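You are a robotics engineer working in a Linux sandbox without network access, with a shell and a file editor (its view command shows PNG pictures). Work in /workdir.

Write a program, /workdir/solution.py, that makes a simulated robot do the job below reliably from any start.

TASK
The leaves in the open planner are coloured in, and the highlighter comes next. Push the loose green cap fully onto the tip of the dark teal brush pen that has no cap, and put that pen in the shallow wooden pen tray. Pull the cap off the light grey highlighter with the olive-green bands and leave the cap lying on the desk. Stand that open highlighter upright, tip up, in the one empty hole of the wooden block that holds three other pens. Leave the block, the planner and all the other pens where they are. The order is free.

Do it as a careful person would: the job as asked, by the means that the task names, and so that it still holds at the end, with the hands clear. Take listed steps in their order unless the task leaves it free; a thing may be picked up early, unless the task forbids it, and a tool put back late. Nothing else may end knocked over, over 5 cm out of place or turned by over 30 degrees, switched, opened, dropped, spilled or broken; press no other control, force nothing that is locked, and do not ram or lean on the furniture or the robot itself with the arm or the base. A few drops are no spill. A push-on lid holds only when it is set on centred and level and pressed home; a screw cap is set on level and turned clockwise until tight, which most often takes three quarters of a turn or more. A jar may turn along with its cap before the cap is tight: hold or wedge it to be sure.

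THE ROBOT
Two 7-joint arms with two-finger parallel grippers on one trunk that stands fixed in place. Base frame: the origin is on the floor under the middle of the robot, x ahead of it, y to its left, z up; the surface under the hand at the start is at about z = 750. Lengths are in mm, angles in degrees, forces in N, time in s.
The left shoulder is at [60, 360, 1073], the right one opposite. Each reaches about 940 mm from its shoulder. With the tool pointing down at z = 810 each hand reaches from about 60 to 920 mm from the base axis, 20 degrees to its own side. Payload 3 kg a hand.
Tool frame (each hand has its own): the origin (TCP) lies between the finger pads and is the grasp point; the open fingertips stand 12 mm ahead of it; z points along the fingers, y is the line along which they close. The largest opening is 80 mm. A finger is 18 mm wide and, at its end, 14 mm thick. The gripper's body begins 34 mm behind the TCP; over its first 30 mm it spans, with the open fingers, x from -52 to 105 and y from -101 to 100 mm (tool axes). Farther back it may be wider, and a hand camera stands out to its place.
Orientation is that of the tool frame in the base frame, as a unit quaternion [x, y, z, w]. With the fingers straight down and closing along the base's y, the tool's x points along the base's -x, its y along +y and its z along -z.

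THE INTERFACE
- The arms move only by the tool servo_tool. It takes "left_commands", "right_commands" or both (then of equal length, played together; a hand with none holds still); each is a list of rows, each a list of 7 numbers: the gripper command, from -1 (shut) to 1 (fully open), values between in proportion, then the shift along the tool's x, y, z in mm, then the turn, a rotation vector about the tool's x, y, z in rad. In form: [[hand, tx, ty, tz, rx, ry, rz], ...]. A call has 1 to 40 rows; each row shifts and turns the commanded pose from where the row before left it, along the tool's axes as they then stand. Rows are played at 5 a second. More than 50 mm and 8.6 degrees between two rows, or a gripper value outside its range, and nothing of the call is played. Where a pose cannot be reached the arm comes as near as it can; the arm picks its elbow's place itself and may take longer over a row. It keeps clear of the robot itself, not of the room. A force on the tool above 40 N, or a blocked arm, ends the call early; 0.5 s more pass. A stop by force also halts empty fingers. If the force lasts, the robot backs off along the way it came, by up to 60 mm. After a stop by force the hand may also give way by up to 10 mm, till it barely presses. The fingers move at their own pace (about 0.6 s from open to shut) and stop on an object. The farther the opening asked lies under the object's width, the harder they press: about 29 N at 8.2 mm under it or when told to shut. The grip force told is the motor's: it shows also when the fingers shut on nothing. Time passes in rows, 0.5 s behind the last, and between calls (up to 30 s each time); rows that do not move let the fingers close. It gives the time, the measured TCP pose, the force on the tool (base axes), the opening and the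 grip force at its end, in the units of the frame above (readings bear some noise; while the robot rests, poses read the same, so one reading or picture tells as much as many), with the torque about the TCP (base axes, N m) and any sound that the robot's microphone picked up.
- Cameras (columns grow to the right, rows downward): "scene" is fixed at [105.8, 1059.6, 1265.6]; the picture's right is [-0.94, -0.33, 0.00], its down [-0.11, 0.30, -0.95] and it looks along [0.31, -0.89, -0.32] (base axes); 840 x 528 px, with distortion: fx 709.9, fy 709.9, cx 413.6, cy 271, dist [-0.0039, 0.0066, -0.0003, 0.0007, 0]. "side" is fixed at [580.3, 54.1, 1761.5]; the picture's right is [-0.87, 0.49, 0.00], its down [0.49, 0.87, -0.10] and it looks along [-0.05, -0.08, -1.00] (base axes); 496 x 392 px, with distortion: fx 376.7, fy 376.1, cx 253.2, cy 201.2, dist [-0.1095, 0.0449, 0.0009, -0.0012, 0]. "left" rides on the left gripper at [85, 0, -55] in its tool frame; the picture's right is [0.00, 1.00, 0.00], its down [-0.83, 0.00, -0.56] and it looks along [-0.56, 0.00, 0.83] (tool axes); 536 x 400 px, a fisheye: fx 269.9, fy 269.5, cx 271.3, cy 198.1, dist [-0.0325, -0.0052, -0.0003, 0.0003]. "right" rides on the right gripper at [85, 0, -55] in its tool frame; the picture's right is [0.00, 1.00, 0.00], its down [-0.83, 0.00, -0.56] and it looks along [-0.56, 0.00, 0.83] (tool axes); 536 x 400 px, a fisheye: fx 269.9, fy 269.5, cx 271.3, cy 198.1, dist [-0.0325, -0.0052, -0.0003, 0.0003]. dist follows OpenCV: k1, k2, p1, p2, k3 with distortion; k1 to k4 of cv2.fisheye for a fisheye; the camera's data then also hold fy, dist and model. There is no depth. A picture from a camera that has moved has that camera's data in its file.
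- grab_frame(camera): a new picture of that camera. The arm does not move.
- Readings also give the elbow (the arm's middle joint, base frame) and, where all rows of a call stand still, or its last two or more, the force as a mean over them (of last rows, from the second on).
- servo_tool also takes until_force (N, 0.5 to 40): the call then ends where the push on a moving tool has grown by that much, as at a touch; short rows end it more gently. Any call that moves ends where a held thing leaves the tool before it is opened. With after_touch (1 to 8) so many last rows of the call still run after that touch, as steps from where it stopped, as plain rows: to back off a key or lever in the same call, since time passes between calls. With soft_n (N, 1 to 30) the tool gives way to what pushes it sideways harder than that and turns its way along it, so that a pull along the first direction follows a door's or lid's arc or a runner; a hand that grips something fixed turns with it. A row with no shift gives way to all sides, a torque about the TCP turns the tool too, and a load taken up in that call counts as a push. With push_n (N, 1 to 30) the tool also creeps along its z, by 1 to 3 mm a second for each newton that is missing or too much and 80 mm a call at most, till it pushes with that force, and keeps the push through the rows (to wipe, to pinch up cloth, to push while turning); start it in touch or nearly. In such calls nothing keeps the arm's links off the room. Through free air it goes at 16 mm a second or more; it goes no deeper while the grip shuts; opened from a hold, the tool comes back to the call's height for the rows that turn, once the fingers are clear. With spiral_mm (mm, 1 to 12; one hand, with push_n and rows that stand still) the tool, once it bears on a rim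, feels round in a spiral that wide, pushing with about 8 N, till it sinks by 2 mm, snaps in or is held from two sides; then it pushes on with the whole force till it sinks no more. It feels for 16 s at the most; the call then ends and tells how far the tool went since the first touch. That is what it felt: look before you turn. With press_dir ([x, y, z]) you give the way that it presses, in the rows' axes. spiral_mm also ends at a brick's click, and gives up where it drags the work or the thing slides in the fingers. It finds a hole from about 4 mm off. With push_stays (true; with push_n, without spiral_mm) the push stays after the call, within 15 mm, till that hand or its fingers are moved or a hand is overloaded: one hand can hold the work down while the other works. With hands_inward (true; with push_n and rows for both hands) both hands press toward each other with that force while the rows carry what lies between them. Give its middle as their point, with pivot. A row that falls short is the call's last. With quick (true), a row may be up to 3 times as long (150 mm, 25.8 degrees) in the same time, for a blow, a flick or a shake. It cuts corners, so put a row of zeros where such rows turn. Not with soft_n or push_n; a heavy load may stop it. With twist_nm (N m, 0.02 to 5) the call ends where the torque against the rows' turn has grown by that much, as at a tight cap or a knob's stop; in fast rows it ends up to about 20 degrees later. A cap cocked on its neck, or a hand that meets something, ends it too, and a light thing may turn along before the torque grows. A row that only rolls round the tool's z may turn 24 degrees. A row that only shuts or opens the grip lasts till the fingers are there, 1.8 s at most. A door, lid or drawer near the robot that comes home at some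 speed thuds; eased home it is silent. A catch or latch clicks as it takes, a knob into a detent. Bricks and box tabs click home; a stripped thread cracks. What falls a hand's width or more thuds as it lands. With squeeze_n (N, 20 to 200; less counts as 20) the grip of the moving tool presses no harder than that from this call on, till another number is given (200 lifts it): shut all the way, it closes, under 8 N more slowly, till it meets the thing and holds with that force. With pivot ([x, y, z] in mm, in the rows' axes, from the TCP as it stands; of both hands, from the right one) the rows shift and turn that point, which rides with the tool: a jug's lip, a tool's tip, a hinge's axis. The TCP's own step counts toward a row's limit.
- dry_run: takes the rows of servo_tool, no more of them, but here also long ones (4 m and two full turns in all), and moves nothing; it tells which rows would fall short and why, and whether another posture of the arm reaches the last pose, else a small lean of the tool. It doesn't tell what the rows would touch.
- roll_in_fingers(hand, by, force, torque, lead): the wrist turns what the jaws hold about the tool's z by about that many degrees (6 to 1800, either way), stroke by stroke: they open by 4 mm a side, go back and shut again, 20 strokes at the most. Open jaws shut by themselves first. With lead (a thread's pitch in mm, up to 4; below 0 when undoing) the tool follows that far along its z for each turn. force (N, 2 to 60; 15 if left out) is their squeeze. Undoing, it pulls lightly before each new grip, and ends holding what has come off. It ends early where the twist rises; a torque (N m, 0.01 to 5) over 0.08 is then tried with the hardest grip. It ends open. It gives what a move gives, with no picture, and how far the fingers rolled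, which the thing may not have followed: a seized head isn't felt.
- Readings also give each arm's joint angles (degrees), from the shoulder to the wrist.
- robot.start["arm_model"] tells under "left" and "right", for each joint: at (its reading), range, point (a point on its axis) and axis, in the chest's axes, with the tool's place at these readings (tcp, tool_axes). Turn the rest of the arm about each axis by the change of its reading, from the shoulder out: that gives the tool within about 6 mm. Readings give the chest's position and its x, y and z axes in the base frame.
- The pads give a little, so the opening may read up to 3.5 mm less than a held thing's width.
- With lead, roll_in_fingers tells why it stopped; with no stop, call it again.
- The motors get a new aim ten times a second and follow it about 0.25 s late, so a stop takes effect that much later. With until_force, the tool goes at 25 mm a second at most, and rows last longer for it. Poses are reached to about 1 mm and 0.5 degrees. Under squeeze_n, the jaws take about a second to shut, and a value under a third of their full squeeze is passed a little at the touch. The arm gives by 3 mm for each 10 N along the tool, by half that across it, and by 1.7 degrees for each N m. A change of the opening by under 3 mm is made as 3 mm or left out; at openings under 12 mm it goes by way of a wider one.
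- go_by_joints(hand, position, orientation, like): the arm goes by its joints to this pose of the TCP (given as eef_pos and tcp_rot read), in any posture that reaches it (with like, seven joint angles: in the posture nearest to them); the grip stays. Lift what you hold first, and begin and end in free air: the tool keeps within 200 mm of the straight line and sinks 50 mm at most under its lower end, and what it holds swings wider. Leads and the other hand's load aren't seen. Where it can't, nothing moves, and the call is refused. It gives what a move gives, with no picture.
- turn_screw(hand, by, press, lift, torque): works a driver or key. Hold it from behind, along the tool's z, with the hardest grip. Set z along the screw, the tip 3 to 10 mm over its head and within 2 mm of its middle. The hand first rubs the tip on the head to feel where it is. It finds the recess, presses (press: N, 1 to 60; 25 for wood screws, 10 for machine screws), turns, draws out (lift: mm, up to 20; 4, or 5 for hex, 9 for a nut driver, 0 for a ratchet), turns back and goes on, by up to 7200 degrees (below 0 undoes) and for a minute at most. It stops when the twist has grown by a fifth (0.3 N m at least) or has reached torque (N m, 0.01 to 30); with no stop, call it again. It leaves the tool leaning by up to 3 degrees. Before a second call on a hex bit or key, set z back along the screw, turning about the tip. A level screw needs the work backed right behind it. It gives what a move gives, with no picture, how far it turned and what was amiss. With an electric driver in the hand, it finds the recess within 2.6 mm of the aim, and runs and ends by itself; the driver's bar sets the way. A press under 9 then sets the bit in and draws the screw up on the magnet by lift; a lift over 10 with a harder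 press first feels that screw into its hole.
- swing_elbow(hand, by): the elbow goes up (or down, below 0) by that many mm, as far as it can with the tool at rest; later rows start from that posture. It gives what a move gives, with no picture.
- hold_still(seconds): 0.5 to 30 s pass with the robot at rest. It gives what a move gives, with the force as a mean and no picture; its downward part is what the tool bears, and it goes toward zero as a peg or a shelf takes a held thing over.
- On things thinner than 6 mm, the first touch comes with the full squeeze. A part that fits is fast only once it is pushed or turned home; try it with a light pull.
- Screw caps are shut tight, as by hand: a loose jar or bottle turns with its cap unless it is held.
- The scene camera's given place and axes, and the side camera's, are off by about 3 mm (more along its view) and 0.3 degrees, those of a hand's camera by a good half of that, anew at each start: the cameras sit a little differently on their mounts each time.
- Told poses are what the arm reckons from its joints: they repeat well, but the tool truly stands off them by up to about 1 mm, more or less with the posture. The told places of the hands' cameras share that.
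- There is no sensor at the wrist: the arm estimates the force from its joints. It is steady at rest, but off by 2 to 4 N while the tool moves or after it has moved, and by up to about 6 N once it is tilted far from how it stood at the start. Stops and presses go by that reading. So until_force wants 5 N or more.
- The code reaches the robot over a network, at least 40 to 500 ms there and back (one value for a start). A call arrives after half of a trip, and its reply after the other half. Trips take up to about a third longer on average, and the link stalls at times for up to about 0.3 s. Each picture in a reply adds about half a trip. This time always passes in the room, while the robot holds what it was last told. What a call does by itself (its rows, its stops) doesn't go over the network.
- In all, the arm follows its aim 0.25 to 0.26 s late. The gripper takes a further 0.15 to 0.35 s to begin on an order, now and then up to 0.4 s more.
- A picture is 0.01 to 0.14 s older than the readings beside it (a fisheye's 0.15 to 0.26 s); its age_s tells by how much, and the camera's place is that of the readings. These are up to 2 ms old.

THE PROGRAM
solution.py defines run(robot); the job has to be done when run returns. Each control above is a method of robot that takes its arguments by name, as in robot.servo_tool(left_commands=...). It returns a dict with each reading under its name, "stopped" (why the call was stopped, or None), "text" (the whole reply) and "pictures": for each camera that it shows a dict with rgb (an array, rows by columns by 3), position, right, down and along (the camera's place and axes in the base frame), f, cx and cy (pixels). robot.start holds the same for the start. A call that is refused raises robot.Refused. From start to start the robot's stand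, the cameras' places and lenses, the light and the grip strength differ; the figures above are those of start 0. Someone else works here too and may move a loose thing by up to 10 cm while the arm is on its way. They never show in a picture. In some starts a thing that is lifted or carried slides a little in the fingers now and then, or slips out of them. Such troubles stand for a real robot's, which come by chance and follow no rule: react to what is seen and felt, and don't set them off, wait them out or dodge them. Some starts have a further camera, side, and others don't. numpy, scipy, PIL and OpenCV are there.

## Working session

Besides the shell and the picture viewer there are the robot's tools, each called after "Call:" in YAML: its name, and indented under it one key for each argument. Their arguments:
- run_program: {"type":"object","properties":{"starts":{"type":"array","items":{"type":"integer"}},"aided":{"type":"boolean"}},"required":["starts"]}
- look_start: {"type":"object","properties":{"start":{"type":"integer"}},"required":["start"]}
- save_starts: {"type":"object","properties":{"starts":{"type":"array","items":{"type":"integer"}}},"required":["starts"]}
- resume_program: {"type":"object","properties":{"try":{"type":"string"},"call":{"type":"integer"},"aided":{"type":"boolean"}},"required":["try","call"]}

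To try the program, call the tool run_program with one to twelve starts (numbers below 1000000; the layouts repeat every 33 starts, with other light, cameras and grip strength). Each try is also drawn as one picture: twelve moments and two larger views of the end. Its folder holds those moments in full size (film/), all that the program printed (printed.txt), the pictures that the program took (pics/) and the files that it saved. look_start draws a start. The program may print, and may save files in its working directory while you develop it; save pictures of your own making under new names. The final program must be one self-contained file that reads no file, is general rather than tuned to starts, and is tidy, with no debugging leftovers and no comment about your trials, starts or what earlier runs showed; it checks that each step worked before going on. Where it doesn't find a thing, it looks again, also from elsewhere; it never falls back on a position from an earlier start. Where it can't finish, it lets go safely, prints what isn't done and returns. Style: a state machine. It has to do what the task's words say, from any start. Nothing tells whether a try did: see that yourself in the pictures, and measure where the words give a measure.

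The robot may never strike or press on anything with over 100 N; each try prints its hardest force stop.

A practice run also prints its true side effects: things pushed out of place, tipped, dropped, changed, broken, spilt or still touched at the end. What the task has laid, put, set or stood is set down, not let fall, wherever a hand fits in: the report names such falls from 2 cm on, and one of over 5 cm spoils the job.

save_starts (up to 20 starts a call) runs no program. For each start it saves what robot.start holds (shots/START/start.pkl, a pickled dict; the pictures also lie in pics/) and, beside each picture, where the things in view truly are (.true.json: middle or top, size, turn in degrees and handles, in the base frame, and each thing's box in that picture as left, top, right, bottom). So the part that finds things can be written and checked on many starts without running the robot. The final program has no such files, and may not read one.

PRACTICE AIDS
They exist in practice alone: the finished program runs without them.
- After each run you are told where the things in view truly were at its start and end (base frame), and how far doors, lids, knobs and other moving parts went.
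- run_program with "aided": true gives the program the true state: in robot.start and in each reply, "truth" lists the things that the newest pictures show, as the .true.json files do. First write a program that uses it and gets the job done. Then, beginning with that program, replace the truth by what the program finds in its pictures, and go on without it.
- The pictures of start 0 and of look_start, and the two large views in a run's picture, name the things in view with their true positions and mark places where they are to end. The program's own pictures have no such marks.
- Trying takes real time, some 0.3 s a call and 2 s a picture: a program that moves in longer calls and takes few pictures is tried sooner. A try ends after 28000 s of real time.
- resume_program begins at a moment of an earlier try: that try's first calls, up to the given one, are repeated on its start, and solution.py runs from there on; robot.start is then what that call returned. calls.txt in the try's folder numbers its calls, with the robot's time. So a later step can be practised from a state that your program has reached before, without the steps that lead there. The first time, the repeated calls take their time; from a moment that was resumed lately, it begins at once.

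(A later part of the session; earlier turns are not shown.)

```bash
cd /workdir && cat src/p1_vision.py
```

```text
# ---------------------------------------------------------------- pictures

# The range of each paint in log R/G, log G/B and log brightness against the desk.
PAINTS = {
    "teal": ((-1.0, -0.19), (-0.2, 0.14), (-2.4, -0.05)),
    "green": ((-0.22, -0.07), (0.14, 0.6), (-1.7, 0.1)),
    "brush": ((-0.1, 0.03), (0.0, 0.3), (-1.6, -0.15)),
    "grey": ((-0.09, 0.09), (-0.1, 0.2), (-0.75, 0.3)),
    "band": ((-0.05, 0.11), (0.33, 0.85), (-1.3, 0.3)),
    "slate": ((-0.16, -0.03), (-0.12, 0.08), (-1.1, 0.05)),
    "wood": ((0.13, 0.36), (0.3, 0.8), (-0.7, 0.6)),
    "paper": ((-0.08, 0.05), (-0.12, 0.14), (-0.25, 9.0)),
    "pale": ((0.1, 0.19), (0.21, 0.34), (-0.3, 0.6)),
    "dark": ((-0.04, 1.0), (-1.0, 1.5), (-9.0, -0.55)),
}
PAINT_FADE = np.array([0.08, 0.1, 0.3])
DESK_TINT = np.array([0.21, 0.48])

Hand = namedtuple("Hand", "pose opening load")


def hand_boxes(opening):
    """Boxes in the tool frame that hide what lies behind them: body, pads and finger links."""
    half = opening / 2
    boxes = [((-32, -100, -100), (31, 100, -36))]
    for low, high in (((-10, half, -11), (10, half + 16, 13)), ((-10, half + 9, -40), (11, half + 29, -5))):
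        boxes += [(low, high), ((low[0], -high[1], low[2]), (high[0], -low[1], high[2]))]
    return boxes


class View:
    """A picture from a hand's camera, with a map of how well each pixel matches each paint."""

    def __init__(self, side, picture, camera, hands):
        self.side, self.camera, self.hands = side, camera, hands
        self.focal = np.array([picture["f"], picture["fy"]])
        self.centre = np.array([picture["cx"], picture["cy"]])
        self.bend = np.r_[picture["dist"][3::-1], 1.0]
        self.rgb = cv2.GaussianBlur(np.asarray(picture["rgb"], np.float32), (0, 0), 0.7)
        self.maps = self._paint_maps()

    def _paint_maps(self):
        logs = np.log(self.rgb + 4)
        tone = np.dstack([-np.diff(logs, axis=2), logs.mean(axis=2)])
        glare = self.rgb[..., 0] > 247
        desk = (np.abs(tone[..., :2] - DESK_TINT) < (0.17, 0.25)).all(axis=2) & (tone[..., 2] > 4) & ~glare
        tone -= np.median(tone[desk], axis=0) - np.r_[DESK_TINT, 0] if desk.mean() > 0.02 else (0, 0, 4.8)
        tone[glare, 0] = 0.45 * tone[glare, 1]
        maps = {}
        for name, ranges in PAINTS.items():
            low, high = np.transpose(ranges)
            maps[name] = np.clip(1 - np.maximum(low - tone, tone - high) / PAINT_FADE, 0, 1).prod(axis=2)
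        maps["thing"] = 1 - np.maximum(maps["wood"], maps["paper"])
        slope = sum(cv2.Sobel(logs, -1, k, 1 - k, scale=0.125) ** 2 for k in (0, 1)).mean(axis=2)
        maps["edge"] = slope / (slope + 0.04 ** 2)
        maps["shade"] = np.clip(0.3 + (cv2.GaussianBlur(tone[..., 2], (0, 0), 4) - tone[..., 2]) / 0.2, 0, 1)
        return {name: image.astype(np.float32) for name, image in maps.items()}

    def project(self, points, camera=None):
        rays = (camera or self.camera).inner(points)
        aside = np.hypot(rays[..., :1], rays[..., 1:2]) + 1e-9
        angle = np.arctan2(aside, rays[..., 2:])
        return rays[..., :2] / aside * angle * np.polyval(self.bend, angle ** 2) * self.focal + self.centre

    def paint_at(self, paint, points):
        return sample(self.maps[paint], self.project(points))

    def sees(self, points, through=None):
        """Which points lie in the picture, hidden neither by a hand nor by its load (but for hand `through`)."""
        pixels = self.project(points)
        seen = ((pixels > 2) & (pixels < np.array(self.rgb.shape[1::-1]) - 3)).all(axis=-1)
        seen &= unit(self.camera.inner(points))[..., 2] > 0.52
        for side, hand in self.hands.items():
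            blinds = [(hand.pose, box) for box in hand_boxes(hand.opening)]
            if hand.load and side != through:
                rod = hand.load.shape
                blinds.append((hand.pose * hand.load.pose, ((rod.rear, -7, -5), (rod.front, 7, 5))))
            for frame, (low, high) in blinds:
                eye = frame.inner(self.camera.place)
                rays = frame.inner(points) - eye + 1e-9
                first, second = (low - eye) / rays, (high - eye) / rays
                enter, leave = np.minimum(first, second).max(axis=-1), np.maximum(first, second).min(axis=-1)
                seen &= (enter > leave) | (enter > 1) | (leave < 0)
        return seen

    def pixel_size(self, point):
        return np.linalg.norm(point - self.camera.place) / self.focal[0]


def sample(image, pixels):
    pixels = np.asarray(pixels, np.float32)
    return cv2.remap(image, pixels[..., 0], pixels[..., 1], cv2.INTER_LINEAR)


def grid(xs, ys, z):
    """Points on a level plane, as an array of len(xs) by len(ys)."""
    return np.stack(np.meshgrid(xs, ys, [z], indexing="ij"), axis=-1)[:, :, 0].astype(float)


# ---------------------------------------------------------------- shapes
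#
# A shape gives, in its own frame and for a camera at `eye`,
#   probes: groups of points that show a paint (weight above 0) or don't (below 0),
#   marks:  points on its outline, each with the direction across the outline.
# A search over a whole picture starts from its `key`, a point and a paint, with the origin at
# height `rest` over the desk; it goes in steps of `grain` and through `sweep` degrees, and a
# score of `enough` counts as found.

Probe = namedtuple("Probe", "paint weight points")


class Rod:
    """A pen or a cap: a radius and paints along its x axis; a telltale paint sets it apart from look-alikes."""

    rest, grain, sweep, slack = 10.0, 2.0, 360, (4, 3, 6, 0, 4, 3)

    def __init__(self, name, profile, paints, key, enough, girth_slack=0.01, telltale=None):
        self.name, self.profile, self.paints, self.telltale = name, profile, paints, telltale
        self.enough, self.girth_slack = enough, girth_slack
        self.key = next((np.array([key, 0.0, 0.0]), paint) for low, high, paint in paints if low <= key <= high)
        self.stations, self.radii = np.transpose(profile)
        self.rear, self.front = self.stations[[0, -1]]

    def capped(self, name, cap, middle, key):
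        """This pen with the middle of a cap at the given station."""
        mouth = middle + cap.rear
        profile = [(s, r) for s, r in self.profile if s <= mouth] + [(s + middle + 0.01, r) for s, r in cap.profile]
        paints = [(low, min(high, mouth), paint) for low, high, paint in self.paints if low < mouth]
        paints += [(low + middle, high + middle, paint) for low, high, paint in cap.paints]
        return Rod(name, profile, paints, key, self.enough, cap.girth_slack)

    def beyond(self, station):
        """The part of this pen between a station and its tip."""
        profile = [(station, self.radius(station))] + [(s, r) for s, r in self.profile if s > station]
        paints = [(max(low, station), high, paint) for low, high, paint in self.paints if high > station]
        return Rod(self.name, profile, paints, self.key[0][0], self.enough)

    def radius(self, station):
        return np.interp(station, self.stations, self.radii)

    def _surface(self, eye, stations, across, extra=0.0):
        """Points on the side that faces the eye; across runs from -1 to 1 between the outlines."""
        facing = unit(eye * [0, 1, 1])
        sideways = np.cross([1, 0, 0], facing)
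        stations = np.asarray(stations, float)[:, None]
        radius = self.radius(stations) + extra
        return np.vstack([stations * [1, 0, 0] + radius * (k * sideways + np.sqrt(1 - k * k) * facing)
                          for k in across])

    def _end(self, eye, outward, beyond=0.0):
        """Where the outline crosses the axis at the rear (outward -1) or the front (1)."""
        stations, rims = np.tile(self.stations, 2), np.r_[self.radii, -self.radii]
        last = np.argmax(outward * np.arctan2(stations - eye[0], np.hypot(*eye[1:]) - rims))
        return np.array([[stations[last] + outward * beyond, 0, 0]]) + rims[last] * unit(eye * [0, 1, 1])

    def probes(self, eye, pixel, lying):
        margin = 0.8 + 1.2 * pixel
        groups = []
        for low, high, paint in self.paints:
            count = int(np.clip((high - low) / 4, 2, 24))
            stations = low + (high - low) * (np.arange(count) + 0.5) / count
            weight = np.sqrt(high - low) * (2.2 if paint == self.telltale else 1)
            groups.append(Probe(paint, weight, self._surface(eye, stations, (-0.5, 0, 0.5))))
            groups.append(Probe(paint, -0.7 * weight, self._surface(eye, stations, (-1, 1), margin)))
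        for outward, paint in ((-1, self.paints[0][2]), (1, self.paints[-1][2])):
            groups.append(Probe(paint, -4.0, np.vstack([self._end(eye, outward, margin + k) for k in (0, 2, 5)])))
        outline = self._surface(eye, np.linspace(self.rear + 1, self.front - 1, 24), (-1, 1))
        groups.append(Probe("edge", 0.5 * credit(groups), outline))
        for outward in (-1, 1) if lying else ():
            beyond = [self._end(eye, outward, margin + k) + [0, y, 0] for k in (1, 4, 8, 13) for y in (-4, 0, 4)]
            groups.append(Probe("thing", -0.3 * credit(groups), np.vstack(beyond)))
        return groups

    def marks(self, eye):
        # Stations at even steps in the picture, and none at a shoulder.
        distance = np.hypot(*eye[1:])
        bearings = np.arctan2([self.rear + 2 - eye[0], self.front - 2 - eye[0]], distance)
        stations = eye[0] + distance * np.tan(np.arange(*bearings, 0.015))
        stations = stations[np.abs(self.radius(stations + 1.5) - self.radius(stations - 1.5)) < 0.75]
        sides = self._surface(eye, stations, (-1, 1))
        rings = [a[1] for a, b in zip(self.paints, self.paints[1:]) if a[2] != b[2] and a[1] == b[0]]
        crossings = np.vstack(3 * [self._end(eye, -1), self._end(eye, 1)] + [self._surface(eye, rings, (-0.3, 0, 0.3))])
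        return np.vstack([sides, crossings]), np.vstack([unit(sides * [0, 1, 1]), [[1, 0, 0]] * len(crossings)])


def rectangle(half_x, half_y, z, count, middle_x=0.0):
    """Points round a level rectangle, each with its outward direction."""
    points, directions = [], []
    for k in np.linspace(-1, 1, count + 2)[1:-1]:
        for sign in (-1, 1):
            points += [(middle_x + sign * half_x, k * half_y, z), (middle_x + k * half_x, sign * half_y, z)]
            directions += [(sign, 0, 0), (0, sign, 0)]
    return np.array(points), np.array(directions, float)


class Tray:
    """The shallow pen tray, its x axis along the pens."""

    name, enough, girth_slack = "pen tray", 0.7, 0.0
    rest, grain, sweep, slack = 0.0, 4.0, 180, (4, 4, 0, 0, 0, 1.5)
    half, wall, floor, top = np.array([104.0, 125.0]), 5.0, 5.0, 16.0
    key = (np.array([99.0, 120.0, 16.0]), "edge")

    def ring(self, outside, count=10):
        return rectangle(*(self.half + outside), self.top, count)

    def probes(self, eye, pixel, lying):
        rim = self.ring(-self.wall / 2)[0]
        return [Probe("edge", 1.0, self.ring(-self.wall)[0]), Probe("shade", 1.0, self.ring(-self.wall - 2)[0]),
                Probe("wood", 0.7, rim), Probe("edge", 0.5, self.ring(0)[0]), Probe("shade", -1.0, rim),
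                Probe("edge", -1.0, self.ring(10)[0]), Probe("wood", 0.5, self.ring(22)[0])]

    def marks(self, eye):
        return self.ring(-self.wall, 20)


class Block:
    """The wooden block, its x axis along the row of holes and toward the empty one."""

    name, enough, girth_slack = "wooden block", 0.8, 0.0
    rest, grain, sweep, slack = 0.0, 2.5, 360, (3, 3, 0, 0, 0, 3)
    half, top, depth, pen_top = np.array([56.0, 23.0]), 58.0, 54.0, 140.0
    hole, hole_half, pens = np.array([39.0, 0.0, 58.0]), 7.0, (-39.0, -13.0, 13.0)
    key = (hole, "dark")

    def rim(self, outside, count):
        return rectangle(self.hole_half + outside, self.hole_half + outside, self.top, count, self.hole[0])

    def probes(self, eye, pixel, lying):
        shafts = np.array([(x, 0, z) for x in self.pens for z in np.linspace(self.top + 8, self.pen_top - 6, 7)])
        beside = np.cross(UP, unit((eye - shafts) * [1, 1, 0]))
        return [Probe("dark", 1.0, self.rim(-3.5, 2)[0]), Probe("dark", 1.0, shafts[:14]),
                Probe("pale", 2.0, self.rim(4.0, 3)[0]), Probe("thing", 1.0, shafts[14:]),
                Probe("teal", -2.0, shafts), Probe("edge", 1.0, self.rim(0, 3)[0]),
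                Probe("edge", 1.0, np.vstack([shafts - 5.5 * beside, shafts + 5.5 * beside])),
                Probe("pale", 2.0, rectangle(*(self.half - 5), self.top, 6)[0]),
                Probe("wood", 1.0, rectangle(*(self.half + 12), self.top, 6)[0])]

    def marks(self, eye):
        return [np.vstack(pair) for pair in zip(self.rim(0, 5), rectangle(*self.half, self.top, 3))]

    def solid(self):
        """Points on the block and its pens, to keep the hands away from."""
        pens = [(x, 0, z) for x in self.pens for z in np.linspace(self.top, self.pen_top, 9)]
        return np.vstack([rectangle(*self.half, z, 9)[0] for z in (15, 35, self.top)] + [pens])


PEN = Rod("brush pen",
          [(-89, 3.9), (-45, 4.95), (0, 5.05), (51, 5.05), (51.1, 4.25), (62, 4.25), (63.5, 4.4), (77.6, 2.6),
           (77.7, 2.45), (84, 1.6), (89.2, 0.35)],
          [(-89, -75, "teal"), (-75, 51, "teal"), (51, 77.6, "teal"), (77.6, 87, "brush")],
          key=0, enough=0.8, telltale="brush")
PEN_CAP = Rod("green cap", [(-24, 6.7), (0, 6.5), (22, 6.1), (23.6, 5.5)],
              [(-24, -7.2, "teal"), (-7.2, 23.6, "green")], key=8, enough=0.8, girth_slack=0.04)
MARKER = Rod("open highlighter",
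             [(-62.5, 3.8), (-59.5, 4.9), (-52, 5.35), (37.2, 5.5), (37.3, 4.35), (45, 4.35), (52, 3.65), (55, 3.1),
              (55.1, 2.05), (61.5, 1.4)],
             [(-62.5, 10, "grey"), (10, 15.4, "band"), (15.4, 19.1, "grey"), (19.1, 24.5, "band"),
              (24.5, 28, "grey"), (28, 33.5, "band"), (33.5, 55, "grey"), (55, 61.5, "band")], key=22, enough=0.7)
MARKER_CAP = Rod("highlighter's cap", [(-18, 5.75), (18, 5.55)], [(-18, 10, "slate"), (13.5, 18, "slate")],
                 key=-4, enough=0.7, girth_slack=0.02)
PEN_CAP_SEAT, MARKER_CAP_SEAT = 75.0, 55.4
CAPPED_PEN = PEN.capped("capped brush pen", PEN_CAP, PEN_CAP_SEAT, key=83)
CAPPED_MARKER = MARKER.capped("highlighter", MARKER_CAP, MARKER_CAP_SEAT, key=22)
TRAY, BLOCK = Tray(), Block()


# ---------------------------------------------------------------- fitting shapes to pictures

# A shape with a guess at its pose (in the base frame, or in the tool frame of `hand`) and the
# slack of that guess: shifts along and turns about the shape's own axes.
Guess = namedtuple("Guess", "shape pose slack hand", defaults=[None])
Edges = namedtuple("Edges", "points outward pixels normals weights")
Sighting = namedtuple("Sighting", "view guess pose score share edges")

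CAMERA_SLACK = np.array([1.5, 1.5, 1.5, 0.2, 0.2, 0.2])
SWELL_SLACK = 0.25  # pixels by which blur makes outlines swell or shrink


def carrier(view, guess):
    return view.hands[guess.hand].pose if guess.hand else Pose()


def visible(view, guess, pose, points):
    """A held thing lies midway between the pads, wherever the camera's error seems to put it."""
    if guess.hand:
        pose = Pose(pose.place * [1, 0, 1], pose.axes)
    return view.sees((carrier(view, guess) * pose).outer(points), through=guess.hand)


def credit(groups):
    return sum(max(group.weight, 0) for group in groups) + 1e-6


def visible_probes(view, guess, pose):
    """The probes that the camera can see, and their share of all."""
    placed = carrier(view, guess) * pose
    eye = placed.inner(view.camera.place)
    lying = not guess.hand and abs(placed.axes[2, 0]) < 0.5
    groups = guess.shape.probes(eye, view.pixel_size(placed.place), lying)
    seen = np.split(visible(view, guess, pose, np.vstack([group.points for group in groups])),
                    np.cumsum([len(group.points) for group in groups]))
    kept = []
    for (paint, weight, points), mask in zip(groups, seen):
        if guess.hand and paint != "edge":  # at a grazing angle a pen only mirrors the desk
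            mask = mask & (np.abs(unit(points - eye)[:, 0]) < 0.79)
        if mask.any():
            kept.append(Probe(paint, weight * mask.mean(), points[mask]))
    return kept, credit(kept) / credit(groups)


def match(view, groups, pose, changes):
    """For each change of the pose, how well the picture shows the probes: 1 at best."""
    turns = turn(changes[:, 3:6])
    total = np.zeros(len(changes))
    for group in groups:
        points = pose.outer(group.points @ turns.transpose(0, 2, 1) + changes[:, None, :3])
        total += group.weight * view.paint_at(group.paint, points).mean(axis=1)
    return total / credit(groups)


def settle(view, guess):
    """The pose near the guess that matches the picture best, by ever narrower random sampling."""
    random = np.random.default_rng(0)
    start = carrier(view, guess) * guess.pose
    mean, spread = np.zeros(6), np.eye(6)
    for _ in range(14):
        groups, _ = visible_probes(view, guess, guess.pose.nudged(mean * guess.slack))
        tries = random.multivariate_normal(mean, spread, 400)
        merit = match(view, groups, start, tries * guess.slack) - 0.006 * (tries ** 2).sum(axis=1)
        best = tries[np.argsort(-merit)[:25]]
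        mean, spread = best.mean(axis=0), 0.7 * np.cov(best.T) + 0.3 * spread
    return guess.pose.nudged(mean * guess.slack)


def find_edges(view, guess, pose):
    """For each visible mark, the strongest edge near where the pose puts it."""
    placed = carrier(view, guess) * pose
    points, across = guess.shape.marks(placed.inner(view.camera.place))
    seen = visible(view, guess, pose, points)
    pixels = view.project(placed.outer(points))
    normals = unit(view.project(placed.outer(points + 0.1 * across)) - pixels)
    steps = np.arange(-5.0, 5.1, 0.25)
    colours = sample(view.rgb, pixels[:, None] + steps[:, None] * normals[:, None])
    slope = np.linalg.norm(colours[:, 4:] - colours[:, :-4], axis=2)
    steps = steps[2:-2]
    peak = np.argmax(slope * np.exp(-(steps / 3.0) ** 2 / 2), axis=1)
    near = np.abs(steps - steps[peak, None]) <= 1.5
    strength = (slope * near).max(axis=1)
    crest = np.maximum(slope - 0.6 * strength[:, None], 0) * near + 1e-9
    pixels = pixels + ((crest * steps).sum(axis=1) / crest.sum(axis=1))[:, None] * normals
    outward = across[:, 0] == 0
    return Edges(*(column[seen] for column in (points, outward, pixels, normals, strength / (strength + 15))))


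def fuse(sightings, cameras_err=True):
    """The poses that explain the edges of all the sightings at once, one for each shape."""
    guesses = {s.guess.shape: s.guess for s in sightings}
    sides = sorted({s.view.side for s in sightings})
    slack = np.array([np.r_[g.slack, g.shape.girth_slack] for g in guesses.values()]
                     + [np.r_[CAMERA_SLACK * cameras_err, SWELL_SLACK]] * len(sides))

    def changes_of(x):
        return dict(zip([*guesses, *sides], x.reshape(slack.shape) * slack))

    def misfit(x, softness):
        changes, parts = changes_of(x), [x]
        for view, guess, *_, edges in sightings:
            change, error = changes[guess.shape], changes[view.side]
            pose = carrier(view, guess) * guesses[guess.shape].pose.nudged(change)
            points = pose.outer(edges.points * (1 + change[6] * np.array([0, 1, 1])))
            off = ((view.project(points, view.camera.nudged(error)) - edges.pixels) * edges.normals).sum(axis=1)
            off += error[6] * edges.outward
            parts.append(edges.weights * np.sign(off) * softness * np.sqrt(np.log1p((off / softness) ** 2)) / 0.8)
        return np.concatenate(parts)

    x = np.zeros(slack.size)
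    for softness in (6.0, 0.8):
        x = least_squares(misfit, x, args=(softness,), max_nfev=15).x
    return {shape: guess.pose.nudged(changes_of(x)[shape]) for shape, guess in guesses.items()}


def sight(view, guess, wider=1.0):
    """Look for a shape near a guess in one picture."""
    loose = guess._replace(slack=np.hypot(wider * np.array(guess.slack), [1.5, 1.5, 1.0, 0, 0.2, 0.2]))
    pose = settle(view, loose)
    for _ in range(2):
        near = loose._replace(pose=pose, slack=np.minimum(loose.slack, 3))
        pose = fuse([Sighting(view, near, pose, 0, 0, find_edges(view, guess, pose))], False)[guess.shape]
    groups, share = visible_probes(view, guess, pose)
    score = match(view, groups, carrier(view, guess) * pose, np.zeros((1, 6)))[0]
    return Sighting(view, guess, pose, score, share, find_edges(view, guess, pose))


def scan(view, shape, count=3):
    """Sightings of a shape lying or standing anywhere on the desk in a picture."""
    key, paint = shape.key
    span = np.arange(-400, 400, shape.grain)
    cells = grid(view.camera.place[0] + span, view.camera.place[1] + span, DESK + shape.rest + key[2])
    seeds = cells[view.paint_at(paint, cells) > 0.4]
    seeds = seeds[view.sees(seeds) & (np.linalg.norm(seeds - view.camera.place, axis=1) < 520)]
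    if not len(seeds):
        return []
    seeds = np.random.default_rng(0).permutation(seeds)[:4000]
    groups = shape.probes(400 * UP, 1.0, True)
    sieves = [group for group in groups if group.weight > 0][:4]
    reach = max(np.linalg.norm(group.points - key, axis=1).max() for group in groups)
    changes = []
    for heading in np.arange(0, shape.sweep, np.degrees(2 * shape.grain / reach)):
        axes = turn(heading * UP)
        places, merit = seeds - axes @ key, 0.0
        for (paint, _, points), keep in zip(sieves, (1200, 400, 150, 60)):
            merit = merit + view.paint_at(paint, places[:, None] + points[::len(points) // 7 + 1] @ axes.T).mean(axis=1)
            best = np.argsort(-merit)[:keep]
            places, merit = places[best], merit[best]
        changes.append(np.hstack([places, np.tile(heading * UP, (len(places), 1))]))
    changes = np.vstack(changes)
    merit = match(view, groups, Pose(), changes)
    found = []
    while len(found) < count and merit.max() > 0.3:
        best = changes[np.argmax(merit)]
        found.append(sight(view, Guess(shape, Pose().nudged(best), shape.slack)))
        same = (np.linalg.norm(changes[:, :2] - best[:2], axis=1) < 20) & (np.abs(wrap(changes[:, 5] - best[5])) < 30)
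        merit[same] = 0
    return sorted(found, key=lambda s: -s.score)
```

```bash
cd /workdir && cat dev/hook.py dev/log.sh dev/sum.py dev/t0.py dev/build.sh; ls runs | tail -12; dev/log.sh 019_start27 200 | tail -70
```

```text
# ======================= development hook (not part of the final program)
import pickle as _pk, traceback as _tb, time as _tm
np.set_printoptions(precision=1, suppress=True, linewidth=200)
_N = [0]; _T = {}; _R = [None]; _CALLS = [0]
def _t():
    return "%5.1f c%d" % (_R[0].reading.get("time_s", 0), _CALLS[0])
def _pp(p):
    return "%s az%.0f el%.0f" % (p.place, azimuth_of(p.axes[:, 0]), np.degrees(np.arcsin(np.clip(p.axes[2, 0], -1, 1))))
_call0 = Rig._call
def _call(self, control, **kw):
    _CALLS[0] += 1
    r = _call0(self, control, **kw)
    t = r.get("truth") or []
    _T["now"] = t["things"] if isinstance(t, dict) else t
    for l in r["text"].splitlines():
        if l.startswith("heard"): print("      ", l)
    if r.get("stopped") and "as much as was asked" not in r["stopped"]: print("      ", _t(), "STOP", r["stopped"][:230], [r[s + "_force"] for s in SIDES if s + "_commands" in kw])
    if "fall short" in r["text"]: print("       DRY", r["text"][:110])
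    for l in r["text"].splitlines():
        if "out of reach" in l: print("       SHORT", l[:250])
    if r.get("pictures") and "camera" in kw:
        _N[0] += 1
        pic = r["pictures"][kw["camera"]]
        _pk.dump(dict(pic=pic, cam=kw["camera"], truth=_T["now"], loads={s: l and (l.shape.name, l.pose.place, l.pose.axes) for s, l in self.loads.items()},
                      state={k: v for k, v in self.reading.items() if k not in ("pictures", "truth")}), open("v%02d.pkl" % _N[0], "wb"))
    return r
Rig._call = _call
_look0 = Rig.look
def _look(self, side):
    v = _look0(self, side); v.n = _N[0]; v.truth = {t["name"]: t for t in _T["now"]}
    return v
Rig.look = _look
_NAMES = {"brush pen": "sage brush pen", "capped brush pen": "sage brush pen", "green cap": "sage pen cap", "highlighter": "olive highlighter",
          "open highlighter": "olive highlighter", "highlighter's cap": "olive highlighter cap"}
_sight0, _scan0, _fuse0, _quiet = sight, scan, fuse, [0]
def _show(s, tag):
    placed = carrier(s.view, s.guess) * s.pose
    t = s.view.truth.get(_NAMES.get(s.guess.shape.name))
    print("    %s v%02d%s %-17s %.2f/%.1f %s%s" % (tag, s.view.n, s.view.side[0], s.guess.shape.name + ("*" if s.guess.hand else ""), s.score, s.share, _pp(s.pose),
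          " err%s" % (placed.place - t["centre"]) if t else ""))
def sight(view, guess, wider=1.0):
    _quiet[0] += 1; s = _sight0(view, guess, wider); _quiet[0] -= 1
    if not _quiet[0]: _show(s, "see ")
    return s
def scan(view, shape, count=3):
    _quiet[0] += 1; found = _scan0(view, shape, count); _quiet[0] -= 1
    for s in found[:2]:
        if s.score * s.share > shape.enough - 0.1: _show(s, "scan")
    return found
def fuse(sightings, cameras_err=True):
    out = _fuse0(sightings, cameras_err)
    if not _quiet[0]:
        for shape, pose in out.items():
            s = [s for s in sightings if s.guess.shape is shape][-1]; t = s.view.truth.get(_NAMES.get(shape.name))
            print("    fuse", shape.name, _pp(pose), " err%s" % ((carrier(s.view, s.guess) * pose).place - t["centre"]) if t else "")
    return out
_touch0, _jaws0, _move0 = Rig.touch, Rig.jaws, Rig.move
def _touch(self, side, goal, force=5.0, stride=1.0):
    r = _touch0(self, side, goal, force, stride); print("   ", _t(), "touch", side, r, "at", self.pose(side).place, "off", self.pose(side).place - goal.place); return r
def _jaws(self, side, opening):
    _jaws0(self, side, opening); print("   ", _t(), "jaws", side, round(opening), self.opening(side), self.reading[side + "_finger_force"])
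def _move(self, paths, stride=35.0):
    _move0(self, paths, stride)
    for side, path in paths.items():
        e = self.pose(side).place - path[-1].place; a = np.degrees(Rotation.from_matrix(self.pose(side).axes.T @ path[-1].axes).magnitude())
        if np.linalg.norm(e) > 2.5 or a > 1.2: print("   ", _t(), "MOVE ERR", side, path[-1].place, e, round(a, 1), self.reading[side + "_joint angles"])
Rig.touch, Rig.jaws, Rig.move = _touch, _jaws, _move
def _wrap(name):
    f = getattr(Job, name)
    def g(self, *a):
        print(_t(), name.upper(), *[getattr(x, "name", x) for x in a]); return f(self, *a)
    setattr(Job, name, g)
for _n in "recover survey fetch put_down mate press stow uncap lay_cap stand withdraw".split(): _wrap(_n)
_other0 = Job.is_other
def _other(self, s):
    _quiet[0] += 1; r = _other0(self, s); _quiet[0] -= 1
    if r: print("    (look-alike)", s.pose.place)
    return r
Job.is_other = _other
_spot0 = Job.spot
def _spot(self, length=0.0):
    p = _spot0(self, length); print("    spot", length, _pp(p)); return p
Job.spot = _spot
def run(robot):
    job = Job(robot); _R[0] = job.rig
    try: job.run()
    except Exception: print(_tb.format_exc())
    print(" " * 2200)
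    print("END", _t(), dict(job.troubles), sorted(job.done))
#!/bin/bash
cut -c1-${2:-170} /workdir/runs/$1/printed.txt | grep -v '^ *$'
import sys,re,glob
for d in sorted(glob.glob('/workdir/runs/%s_start*'%sys.argv[1]),key=lambda d:int(d.split('start')[1])):
    L=open(d+'/printed.txt').read().splitlines(); print('==',d.split('/')[-1],L[-1][:60] if L else '')
    for l in L:
        if re.search('Trouble|STOP|SHORT|thud|Not done|Traceback|Error|PUT_DOWN|look-alike',l): print('   ',l.strip()[:150])
    m=[l for l in L if 'MOVE ERR' in l]; print('    moveerr',len(m),'dry',sum('DRY' in l for l in L),'touches',sum(' touch ' in l for l in L),'hole',[l.split()[4] for l in L if 'open highlighter  ' in l])
import sys,pickle,glob,time,json,os
src=''.join(open(f'/workdir/src/{p}.py').read() for p in('p0_head','p1_vision','p2_rig','p3_job') if os.path.exists(f'/workdir/src/{p}.py'))
exec(compile(src,'src','exec'))
np.set_printoptions(precision=2,suppress=True,linewidth=170)
def load(f):
    d=pickle.load(open(f if f[0]=='/' else f'/workdir/runs/{f}.pkl','rb')); t=d.get('truth') or []
    if isinstance(t,dict): t=t['things']
    st=d['state']; hands={s:Hand(Pose(st[s+'_eef_pos'],Rotation.from_quat(st[s+'_tcp_rot']).as_matrix()),st[s+'_opening'],None) for s in SIDES}
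    side=d.get('cam') or min(SIDES,key=lambda s:np.linalg.norm(hands[s].pose.place-d['pic']['position']))
    p=d['pic']; cam=Pose(hands[side].pose.outer([85,0,-55]),np.transpose([p[k] for k in('right','down','along')]))
    v=View(side,p,cam,hands); v.T={x['name']:x for x in t}; v.raw=p['rgb']; v.name=f
    return v
def shot(k,side):
    d=pickle.load(open(f'/workdir/shots/{k}/start.pkl','rb')); t=json.load(open(f'/workdir/shots/{k}/pics/000_{side}.true.json'))
    pickle.dump(dict(state=d,pic=d['pictures'][side],cam=side,truth=t),open('/tmp/x%d.pkl'%os.getpid(),'wb')); v=load('/tmp/x%d.pkl'%os.getpid()); v.name=f'{k}/{side}'; return v
def draw(v,sights,sc=3,pad=14,box=None,text=''):
    P=np.vstack([s.edges.pixels for s in sights if len(s.edges.pixels)] or [np.array([[200,200.],[300,300]])])
    x0,y0=np.maximum(P.min(0)-pad,0).astype(int); x1,y1=(P.max(0)+pad).astype(int)
    if box: x0,y0,x1,y1=box
    im=cv2.resize(np.ascontiguousarray(v.raw[y0:y1,x0:x1,::-1]),None,fx=sc,fy=sc,interpolation=cv2.INTER_CUBIC)
    im=(255*(im/255.)**0.75).astype(np.uint8)
    for s in sights:
        Q=v.project((carrier(v,s.guess)*s.pose).outer(s.edges.points))
        for q,p in zip(Q,s.edges.pixels):
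            cv2.circle(im,tuple(int(k) for k in (p-[x0,y0]+.5)*sc),1,(0,255,255),-1)
            cv2.circle(im,tuple(int(k) for k in (q-[x0,y0]+.5)*sc),1,(0,0,255),-1)
    cv2.putText(im,text,(2,12),0,0.4,(255,0,255),1)
    return im
def tile(ims,name,W=1700):
    rows=[[]];w=0
    for i in ims:
        if w+i.shape[1]>W and rows[-1]: rows.append([]);w=0
        rows[-1].append(i);w+=i.shape[1]+2
    R=[]
    for r in rows:
        H=max(i.shape[0] for i in r); x=np.hstack([np.pad(i,((0,H-i.shape[0]+2),(0,2),(0,0))) for i in r]); R.append(x)
    W=max(r.shape[1] for r in R); cv2.imwrite(f'/workdir/view/{name}.png',np.vstack([np.pad(r,((0,0),(0,W-r.shape[1]),(0,0))) for r in R]))
LIE=(5,5,5,0,4,5); HELD=(5,0.8,3,0,5,0.5)
def cases(k):
    r=f'011_start{k}/'
    out=[]
    def lying(f,shape,name,az,sl=0):
        v=load(r+f)
        if name in v.T: out.append((v,Guess(shape,Pose(v.T[name]['centre'],attitude(az,sl)),LIE)))
    def held(f,*items):
        v=load(r+f)
        for shape,hand,x,z in items: out.append((v,Guess(shape,Pose((x,0,z)),HELD,hand)))
    for f in('pen_far','pen_near','ovR'): lying(f,PEN,'sage brush pen',106,8)
    for f in('cap_far','cap_near'): lying(f,PEN_CAP,'sage pen cap',61)
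    for f in('hl_far','hl_near'): lying(f,CAPPED_MARKER,'olive highlighter',180)
    lying('lay1',MARKER_CAP,'olive highlighter cap',180)
    lying('tray3',CAPPED_PEN,'sage brush pen',180)
    P=(PEN,'right',-35,6);C=(PEN_CAP,'left',-5,8);M=(CAPPED_MARKER,'left',-18,6);O=(MARKER,'left',-18,6)
    held('pen_held',P);held('cap_held',C);held('hl_held',M)
    for f in('j0L','j0R','j1R','j2R','j2L'): held(f,P,C)
    held('j5R',(CAPPED_PEN,'right',-35,6));held('tray2',(CAPPED_PEN,'right',-35,6))
    held('u0L',M);held('u0R',M);held('b0L',O);held('b2L',O);held('b2R',O);held('lay0',(MARKER_CAP,'right',0,4))
    return out
SHAPES={s.name:s for s in(PEN,PEN_CAP,MARKER,MARKER_CAP,CAPPED_PEN,CAPPED_MARKER)}
def V(run,n):
    f=f'/workdir/runs/{run}/v{n:02d}.pkl'; v=load(f); L=pickle.load(open(f,'rb'))['loads']; v.n=n
    for side,l in L.items():
        if l: v.hands[side]=v.hands[side]._replace(load=held(SHAPES[l[0]],side,Pose(l[1],l[2])))
    return v
def groups_of(s):
    g,_=visible_probes(s.view,s.guess,s.pose); P=carrier(s.view,s.guess)*s.pose
    return ' '.join(f"{p.paint[:3]}{'+' if p.weight>0 else '-'}{s.view.paint_at(p.paint,P.outer(p.points)[None]).mean():.2f}" for p in g)
def tone_of(v):
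    logs=np.log(v.rgb+4); tone=np.dstack([-np.diff(logs,axis=2),logs.mean(axis=2)]); glare=v.rgb[...,0]>247
    desk=(np.abs(tone[...,:2]-DESK_TINT)<(0.17,0.25)).all(axis=2)&(tone[...,2]>4)&~glare
    return (tone-(np.median(tone[desk],axis=0)-np.r_[DESK_TINT,0])).astype(np.float32)
def tones(s,st=None):
    g=s.guess; v=s.view; P=carrier(v,g)*s.pose
    st=np.array([(a+b)/2 for a,b,_ in g.shape.paints]) if st is None else st
    t=sample(tone_of(v),v.project(P.outer(g.shape._surface(P.inner(v.camera.place),st,(0,))))[None])[0]
    return ' '.join(f'({x[0]:.2f},{x[1]:.2f},{x[2]:.1f})' for x in t)
def raw(v): return np.ascontiguousarray(v.raw[:,:,::-1])
#!/bin/bash
cd /workdir; cat src/p0_head.py src/p1_vision.py src/p2_rig.py src/p3_job.py > solution.py
[ "$1" = final ] || cat dev/hook.py $2 >> solution.py
python3 -m pyflakes solution.py 2>/dev/null; python3 -c "import ast;ast.parse(open('solution.py').read())"; wc -l solution.py
017_start26
018_start19
019_start25
019_start27
019_start28
019_start29
019_start30
019_start31
019_start32
019_start34
019_start35
019_start9
122.0 c49 PRESS
    124.0 c50 jaws left 0 0.0 21.4
    129.2 c52 touch left True at [ 630.  -132.5  949.2] off [-0.1 -0.6  7.3]
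       heard: snap
    132.8 c53 touch left True at [ 630.1 -132.6  947.9] off [ 0.1 -0.1 26.7]
    see  v18r capped brush pen* 0.92/0.5 [-31.4  -0.7  10.1] az0 el-1 err[0.7 4.  1.4]
    see  v18r brush pen*        0.44/0.5 [-31.1  -0.3   3.8] az1 el-9 err[-1.1 -2.   1.8]
139.8 c56 STOW
    scan v19r pen tray          0.88/1.0 [ 448.5 -150.6  749.4] az-180 el-0
    scan v19r pen tray          0.88/1.0 [ 448.5 -150.6  749.4] az0 el0
    see  v19r pen tray          0.88/1.0 [ 448.5 -150.6  749.4] az0 el0
    see  v20r pen tray          0.86/0.7 [ 448.  -150.2  749.4] az0 el0
    see  v20r capped brush pen* 0.80/0.5 [-37.   -0.7   8.4] az0 el-1 err[ 3.8 -0.2 -0.8]
    fuse pen tray [ 447.1 -149.2  749.4] az-0 el0 
    fuse capped brush pen [-35.9   0.1   7.2] az0 el-1  err[2.7 0.6 0.3]
    160.9 c63 touch right True at [ 416.5 -220.   773.4] off [ 0.7  0.4 13.8]
    164.3 c65 jaws right 22 22.1 0.1
    scan v21r capped brush pen  0.93/1.0 [ 445.1 -221.1  761.4] az-180 el-3 err[-4.9 -1.1 -3.6]
    see  v21r capped brush pen  0.93/1.0 [ 445.9 -221.1  762.4] az-180 el-1 err[-4.1 -1.1 -2.6]
168.7 c68 FETCH highlighter left
    scan v22l highlighter       0.93/1.0 [419.7  98.8 751. ] az-180 el1 err[ 1.7 -1.2 -5. ]
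    scan v22l highlighter       0.67/1.0 [384.4  98.4 756.4] az-0 el-3 err[-33.6  -1.6   0.4]
    see  v22l highlighter       0.93/1.0 [420.1  98.7 749. ] az-180 el-0 err[ 2.1 -1.3 -7. ]
    see  v23l highlighter       0.92/1.0 [420.7  98.7 752.6] az180 el0 err[ 2.7 -1.3 -3.4]
    see  v24l highlighter       0.89/1.0 [420.6  98.8 752.4] az180 el-0 err[ 2.6 -1.2 -3.6]
       191.8 c78 STOP stopped in row 12 (left hand): the force on the tool passed its limit at 40 N (the readings are from after the stop); the commanded pose is now the measured one [[1.4, 0.8, 2.4]]
    194.8 c78 touch left True at [402.8  98.  762.6] off [ 0.2 -0.8 10.6]
    196.8 c79 jaws left 0 9.9 28.6
    see  v25l highlighter*      0.94/0.6 [-17.8  -1.   10.1] az0 el0 err[ 2.6 -1.1 -3. ]
    fuse highlighter [-17.8  -0.2   8.7] az0 el0  err[ 2.6 -0.3 -1.6]
198.8 c81 UNCAP
    spot 0.0 [ 630. -130.  750.] az180 el0
    see  v26l highlighter*      0.90/0.6 [-17.6  -0.9  10.1] az0 el-0 err[ 0.5 -3.6 -1.7]
    see  v27r highlighter*      0.63/0.8 [-13.4   1.5   6.1] az-1 el-1 err[-1.9  0.4  1.5]
    fuse highlighter [-15.7  -0.1   8.4] az-0 el-1  err[-0.3 -1.9 -0.8]
    220.6 c88 jaws right 0 12.6 28.3
       heard: pop
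    see  v28l highlighter*      0.55/0.5 [-28.   -0.9  10.6] az-0 el1 err[  1.   -4.  -12.3]
    see  v28l open highlighter* 0.86/0.6 [-17.5  -0.8  10. ] az-0 el-0 err[ 0.9 -3.4 -1.8]
225.8 c91 LAY_CAP
    spot 0.0 [ 630. -130.  750.] az180 el0
    235.7 c93 MOVE ERR left [ 570.  432. 1020.] [-1.   0.2 -2.5] 0.5 [-27.3, 27.1, -4.9, 111.1, 67.0, 112.3, 36.7]
    see  v30r highlighter's cap* 0.91/0.5 [2.1 0.6 7.3] az0 el-1 err[-1.3  0.6 -0.2]
    fuse highlighter's cap [2.  0.1 6.1] az0 el-1  err[-0.8  0.2  1. ]
    spot 36.0 [ 630. -130.  750.] az180 el0
    252.2 c99 touch right True at [ 631.4 -130.1  762.5] off [-0.5  0.   8.6]
    255.8 c101 jaws right 26 25.5 0.2
    scan v31r highlighter's cap 0.88/1.0 [ 629.2 -134.3  756.4] az-178 el3 err[-2.8 -0.3  1.4]
    scan v31r highlighter's cap 0.85/1.0 [ 628.8 -133.9  758.2] az-0 el-1 err[-3.2  0.1  3.2]
    see  v31r highlighter's cap 0.88/1.0 [ 629.4 -134.3  755.3] az-178 el2 err[-2.6 -0.3  0.3]
260.2 c104 STAND
    scan v32r wooden block      0.95/1.0 [518.2 216.  749.2] az90 el-0
    scan v32r wooden block      0.83/1.0 [518.7 216.1 749.3] az-90 el0
    see  v32r wooden block      0.96/1.0 [518.7 216.2 748.7] az90 el-0
    see  v34r wooden block      0.96/1.0 [518.4 217.1 748.4] az90 el-0
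    see  v33l open highlighter* 0.88/0.5 [-15.5  -1.2   9.2] az0 el-2 err[ 1.6 -2.6 -0.5]
    see  v34r open highlighter* 0.76/0.8 [-16.2  -0.3   6.2] az-0 el-0 err[ 0.7  0.5 -1.1]
    fuse wooden block [519.3 215.3 748.7] az90 el-0 
    fuse open highlighter [-15.8  -0.2   8. ] az0 el-0  err[ 0.6 -1.3 -0.8]
    see  v36r wooden block      0.95/0.9 [518.7 217.  748.4] az89 el-0
    see  v35l open highlighter* 0.84/0.6 [-14.3  -1.1   7.3] az0 el1 err[ 1.7 -0.9  1. ]
    see  v36r open highlighter* 0.76/0.7 [-17.6  -0.7   6.4] az-0 el-0 err[ 1.3  0.  -2.3]
    fuse wooden block [520.  216.5 748.7] az89 el-0 
    fuse open highlighter [-15.3  -0.1   7.6] az0 el0  err[ 0.7 -1.2  0. ]
    282.6 c115 touch left False at [520.1 263.7 878.7] off [-0.3  0.4  0.3]
    290.2 c116 touch left True at [519.8 263.1 831.2] off [-0.6 -0.2  5.8]
    292.0 c117 jaws left 23 23.1 0.1
    see  v37r open highlighter  0.66/1.0 [518.4 255.6 813.6] az21 el86 err[-0.6 -0.4 -2.4]
294.2 c119 WITHDRAW
END 303.6 c121 {} ['lay_cap', 'mate', 'press', 'stand', 'stow', 'uncap', 'withdraw']
```

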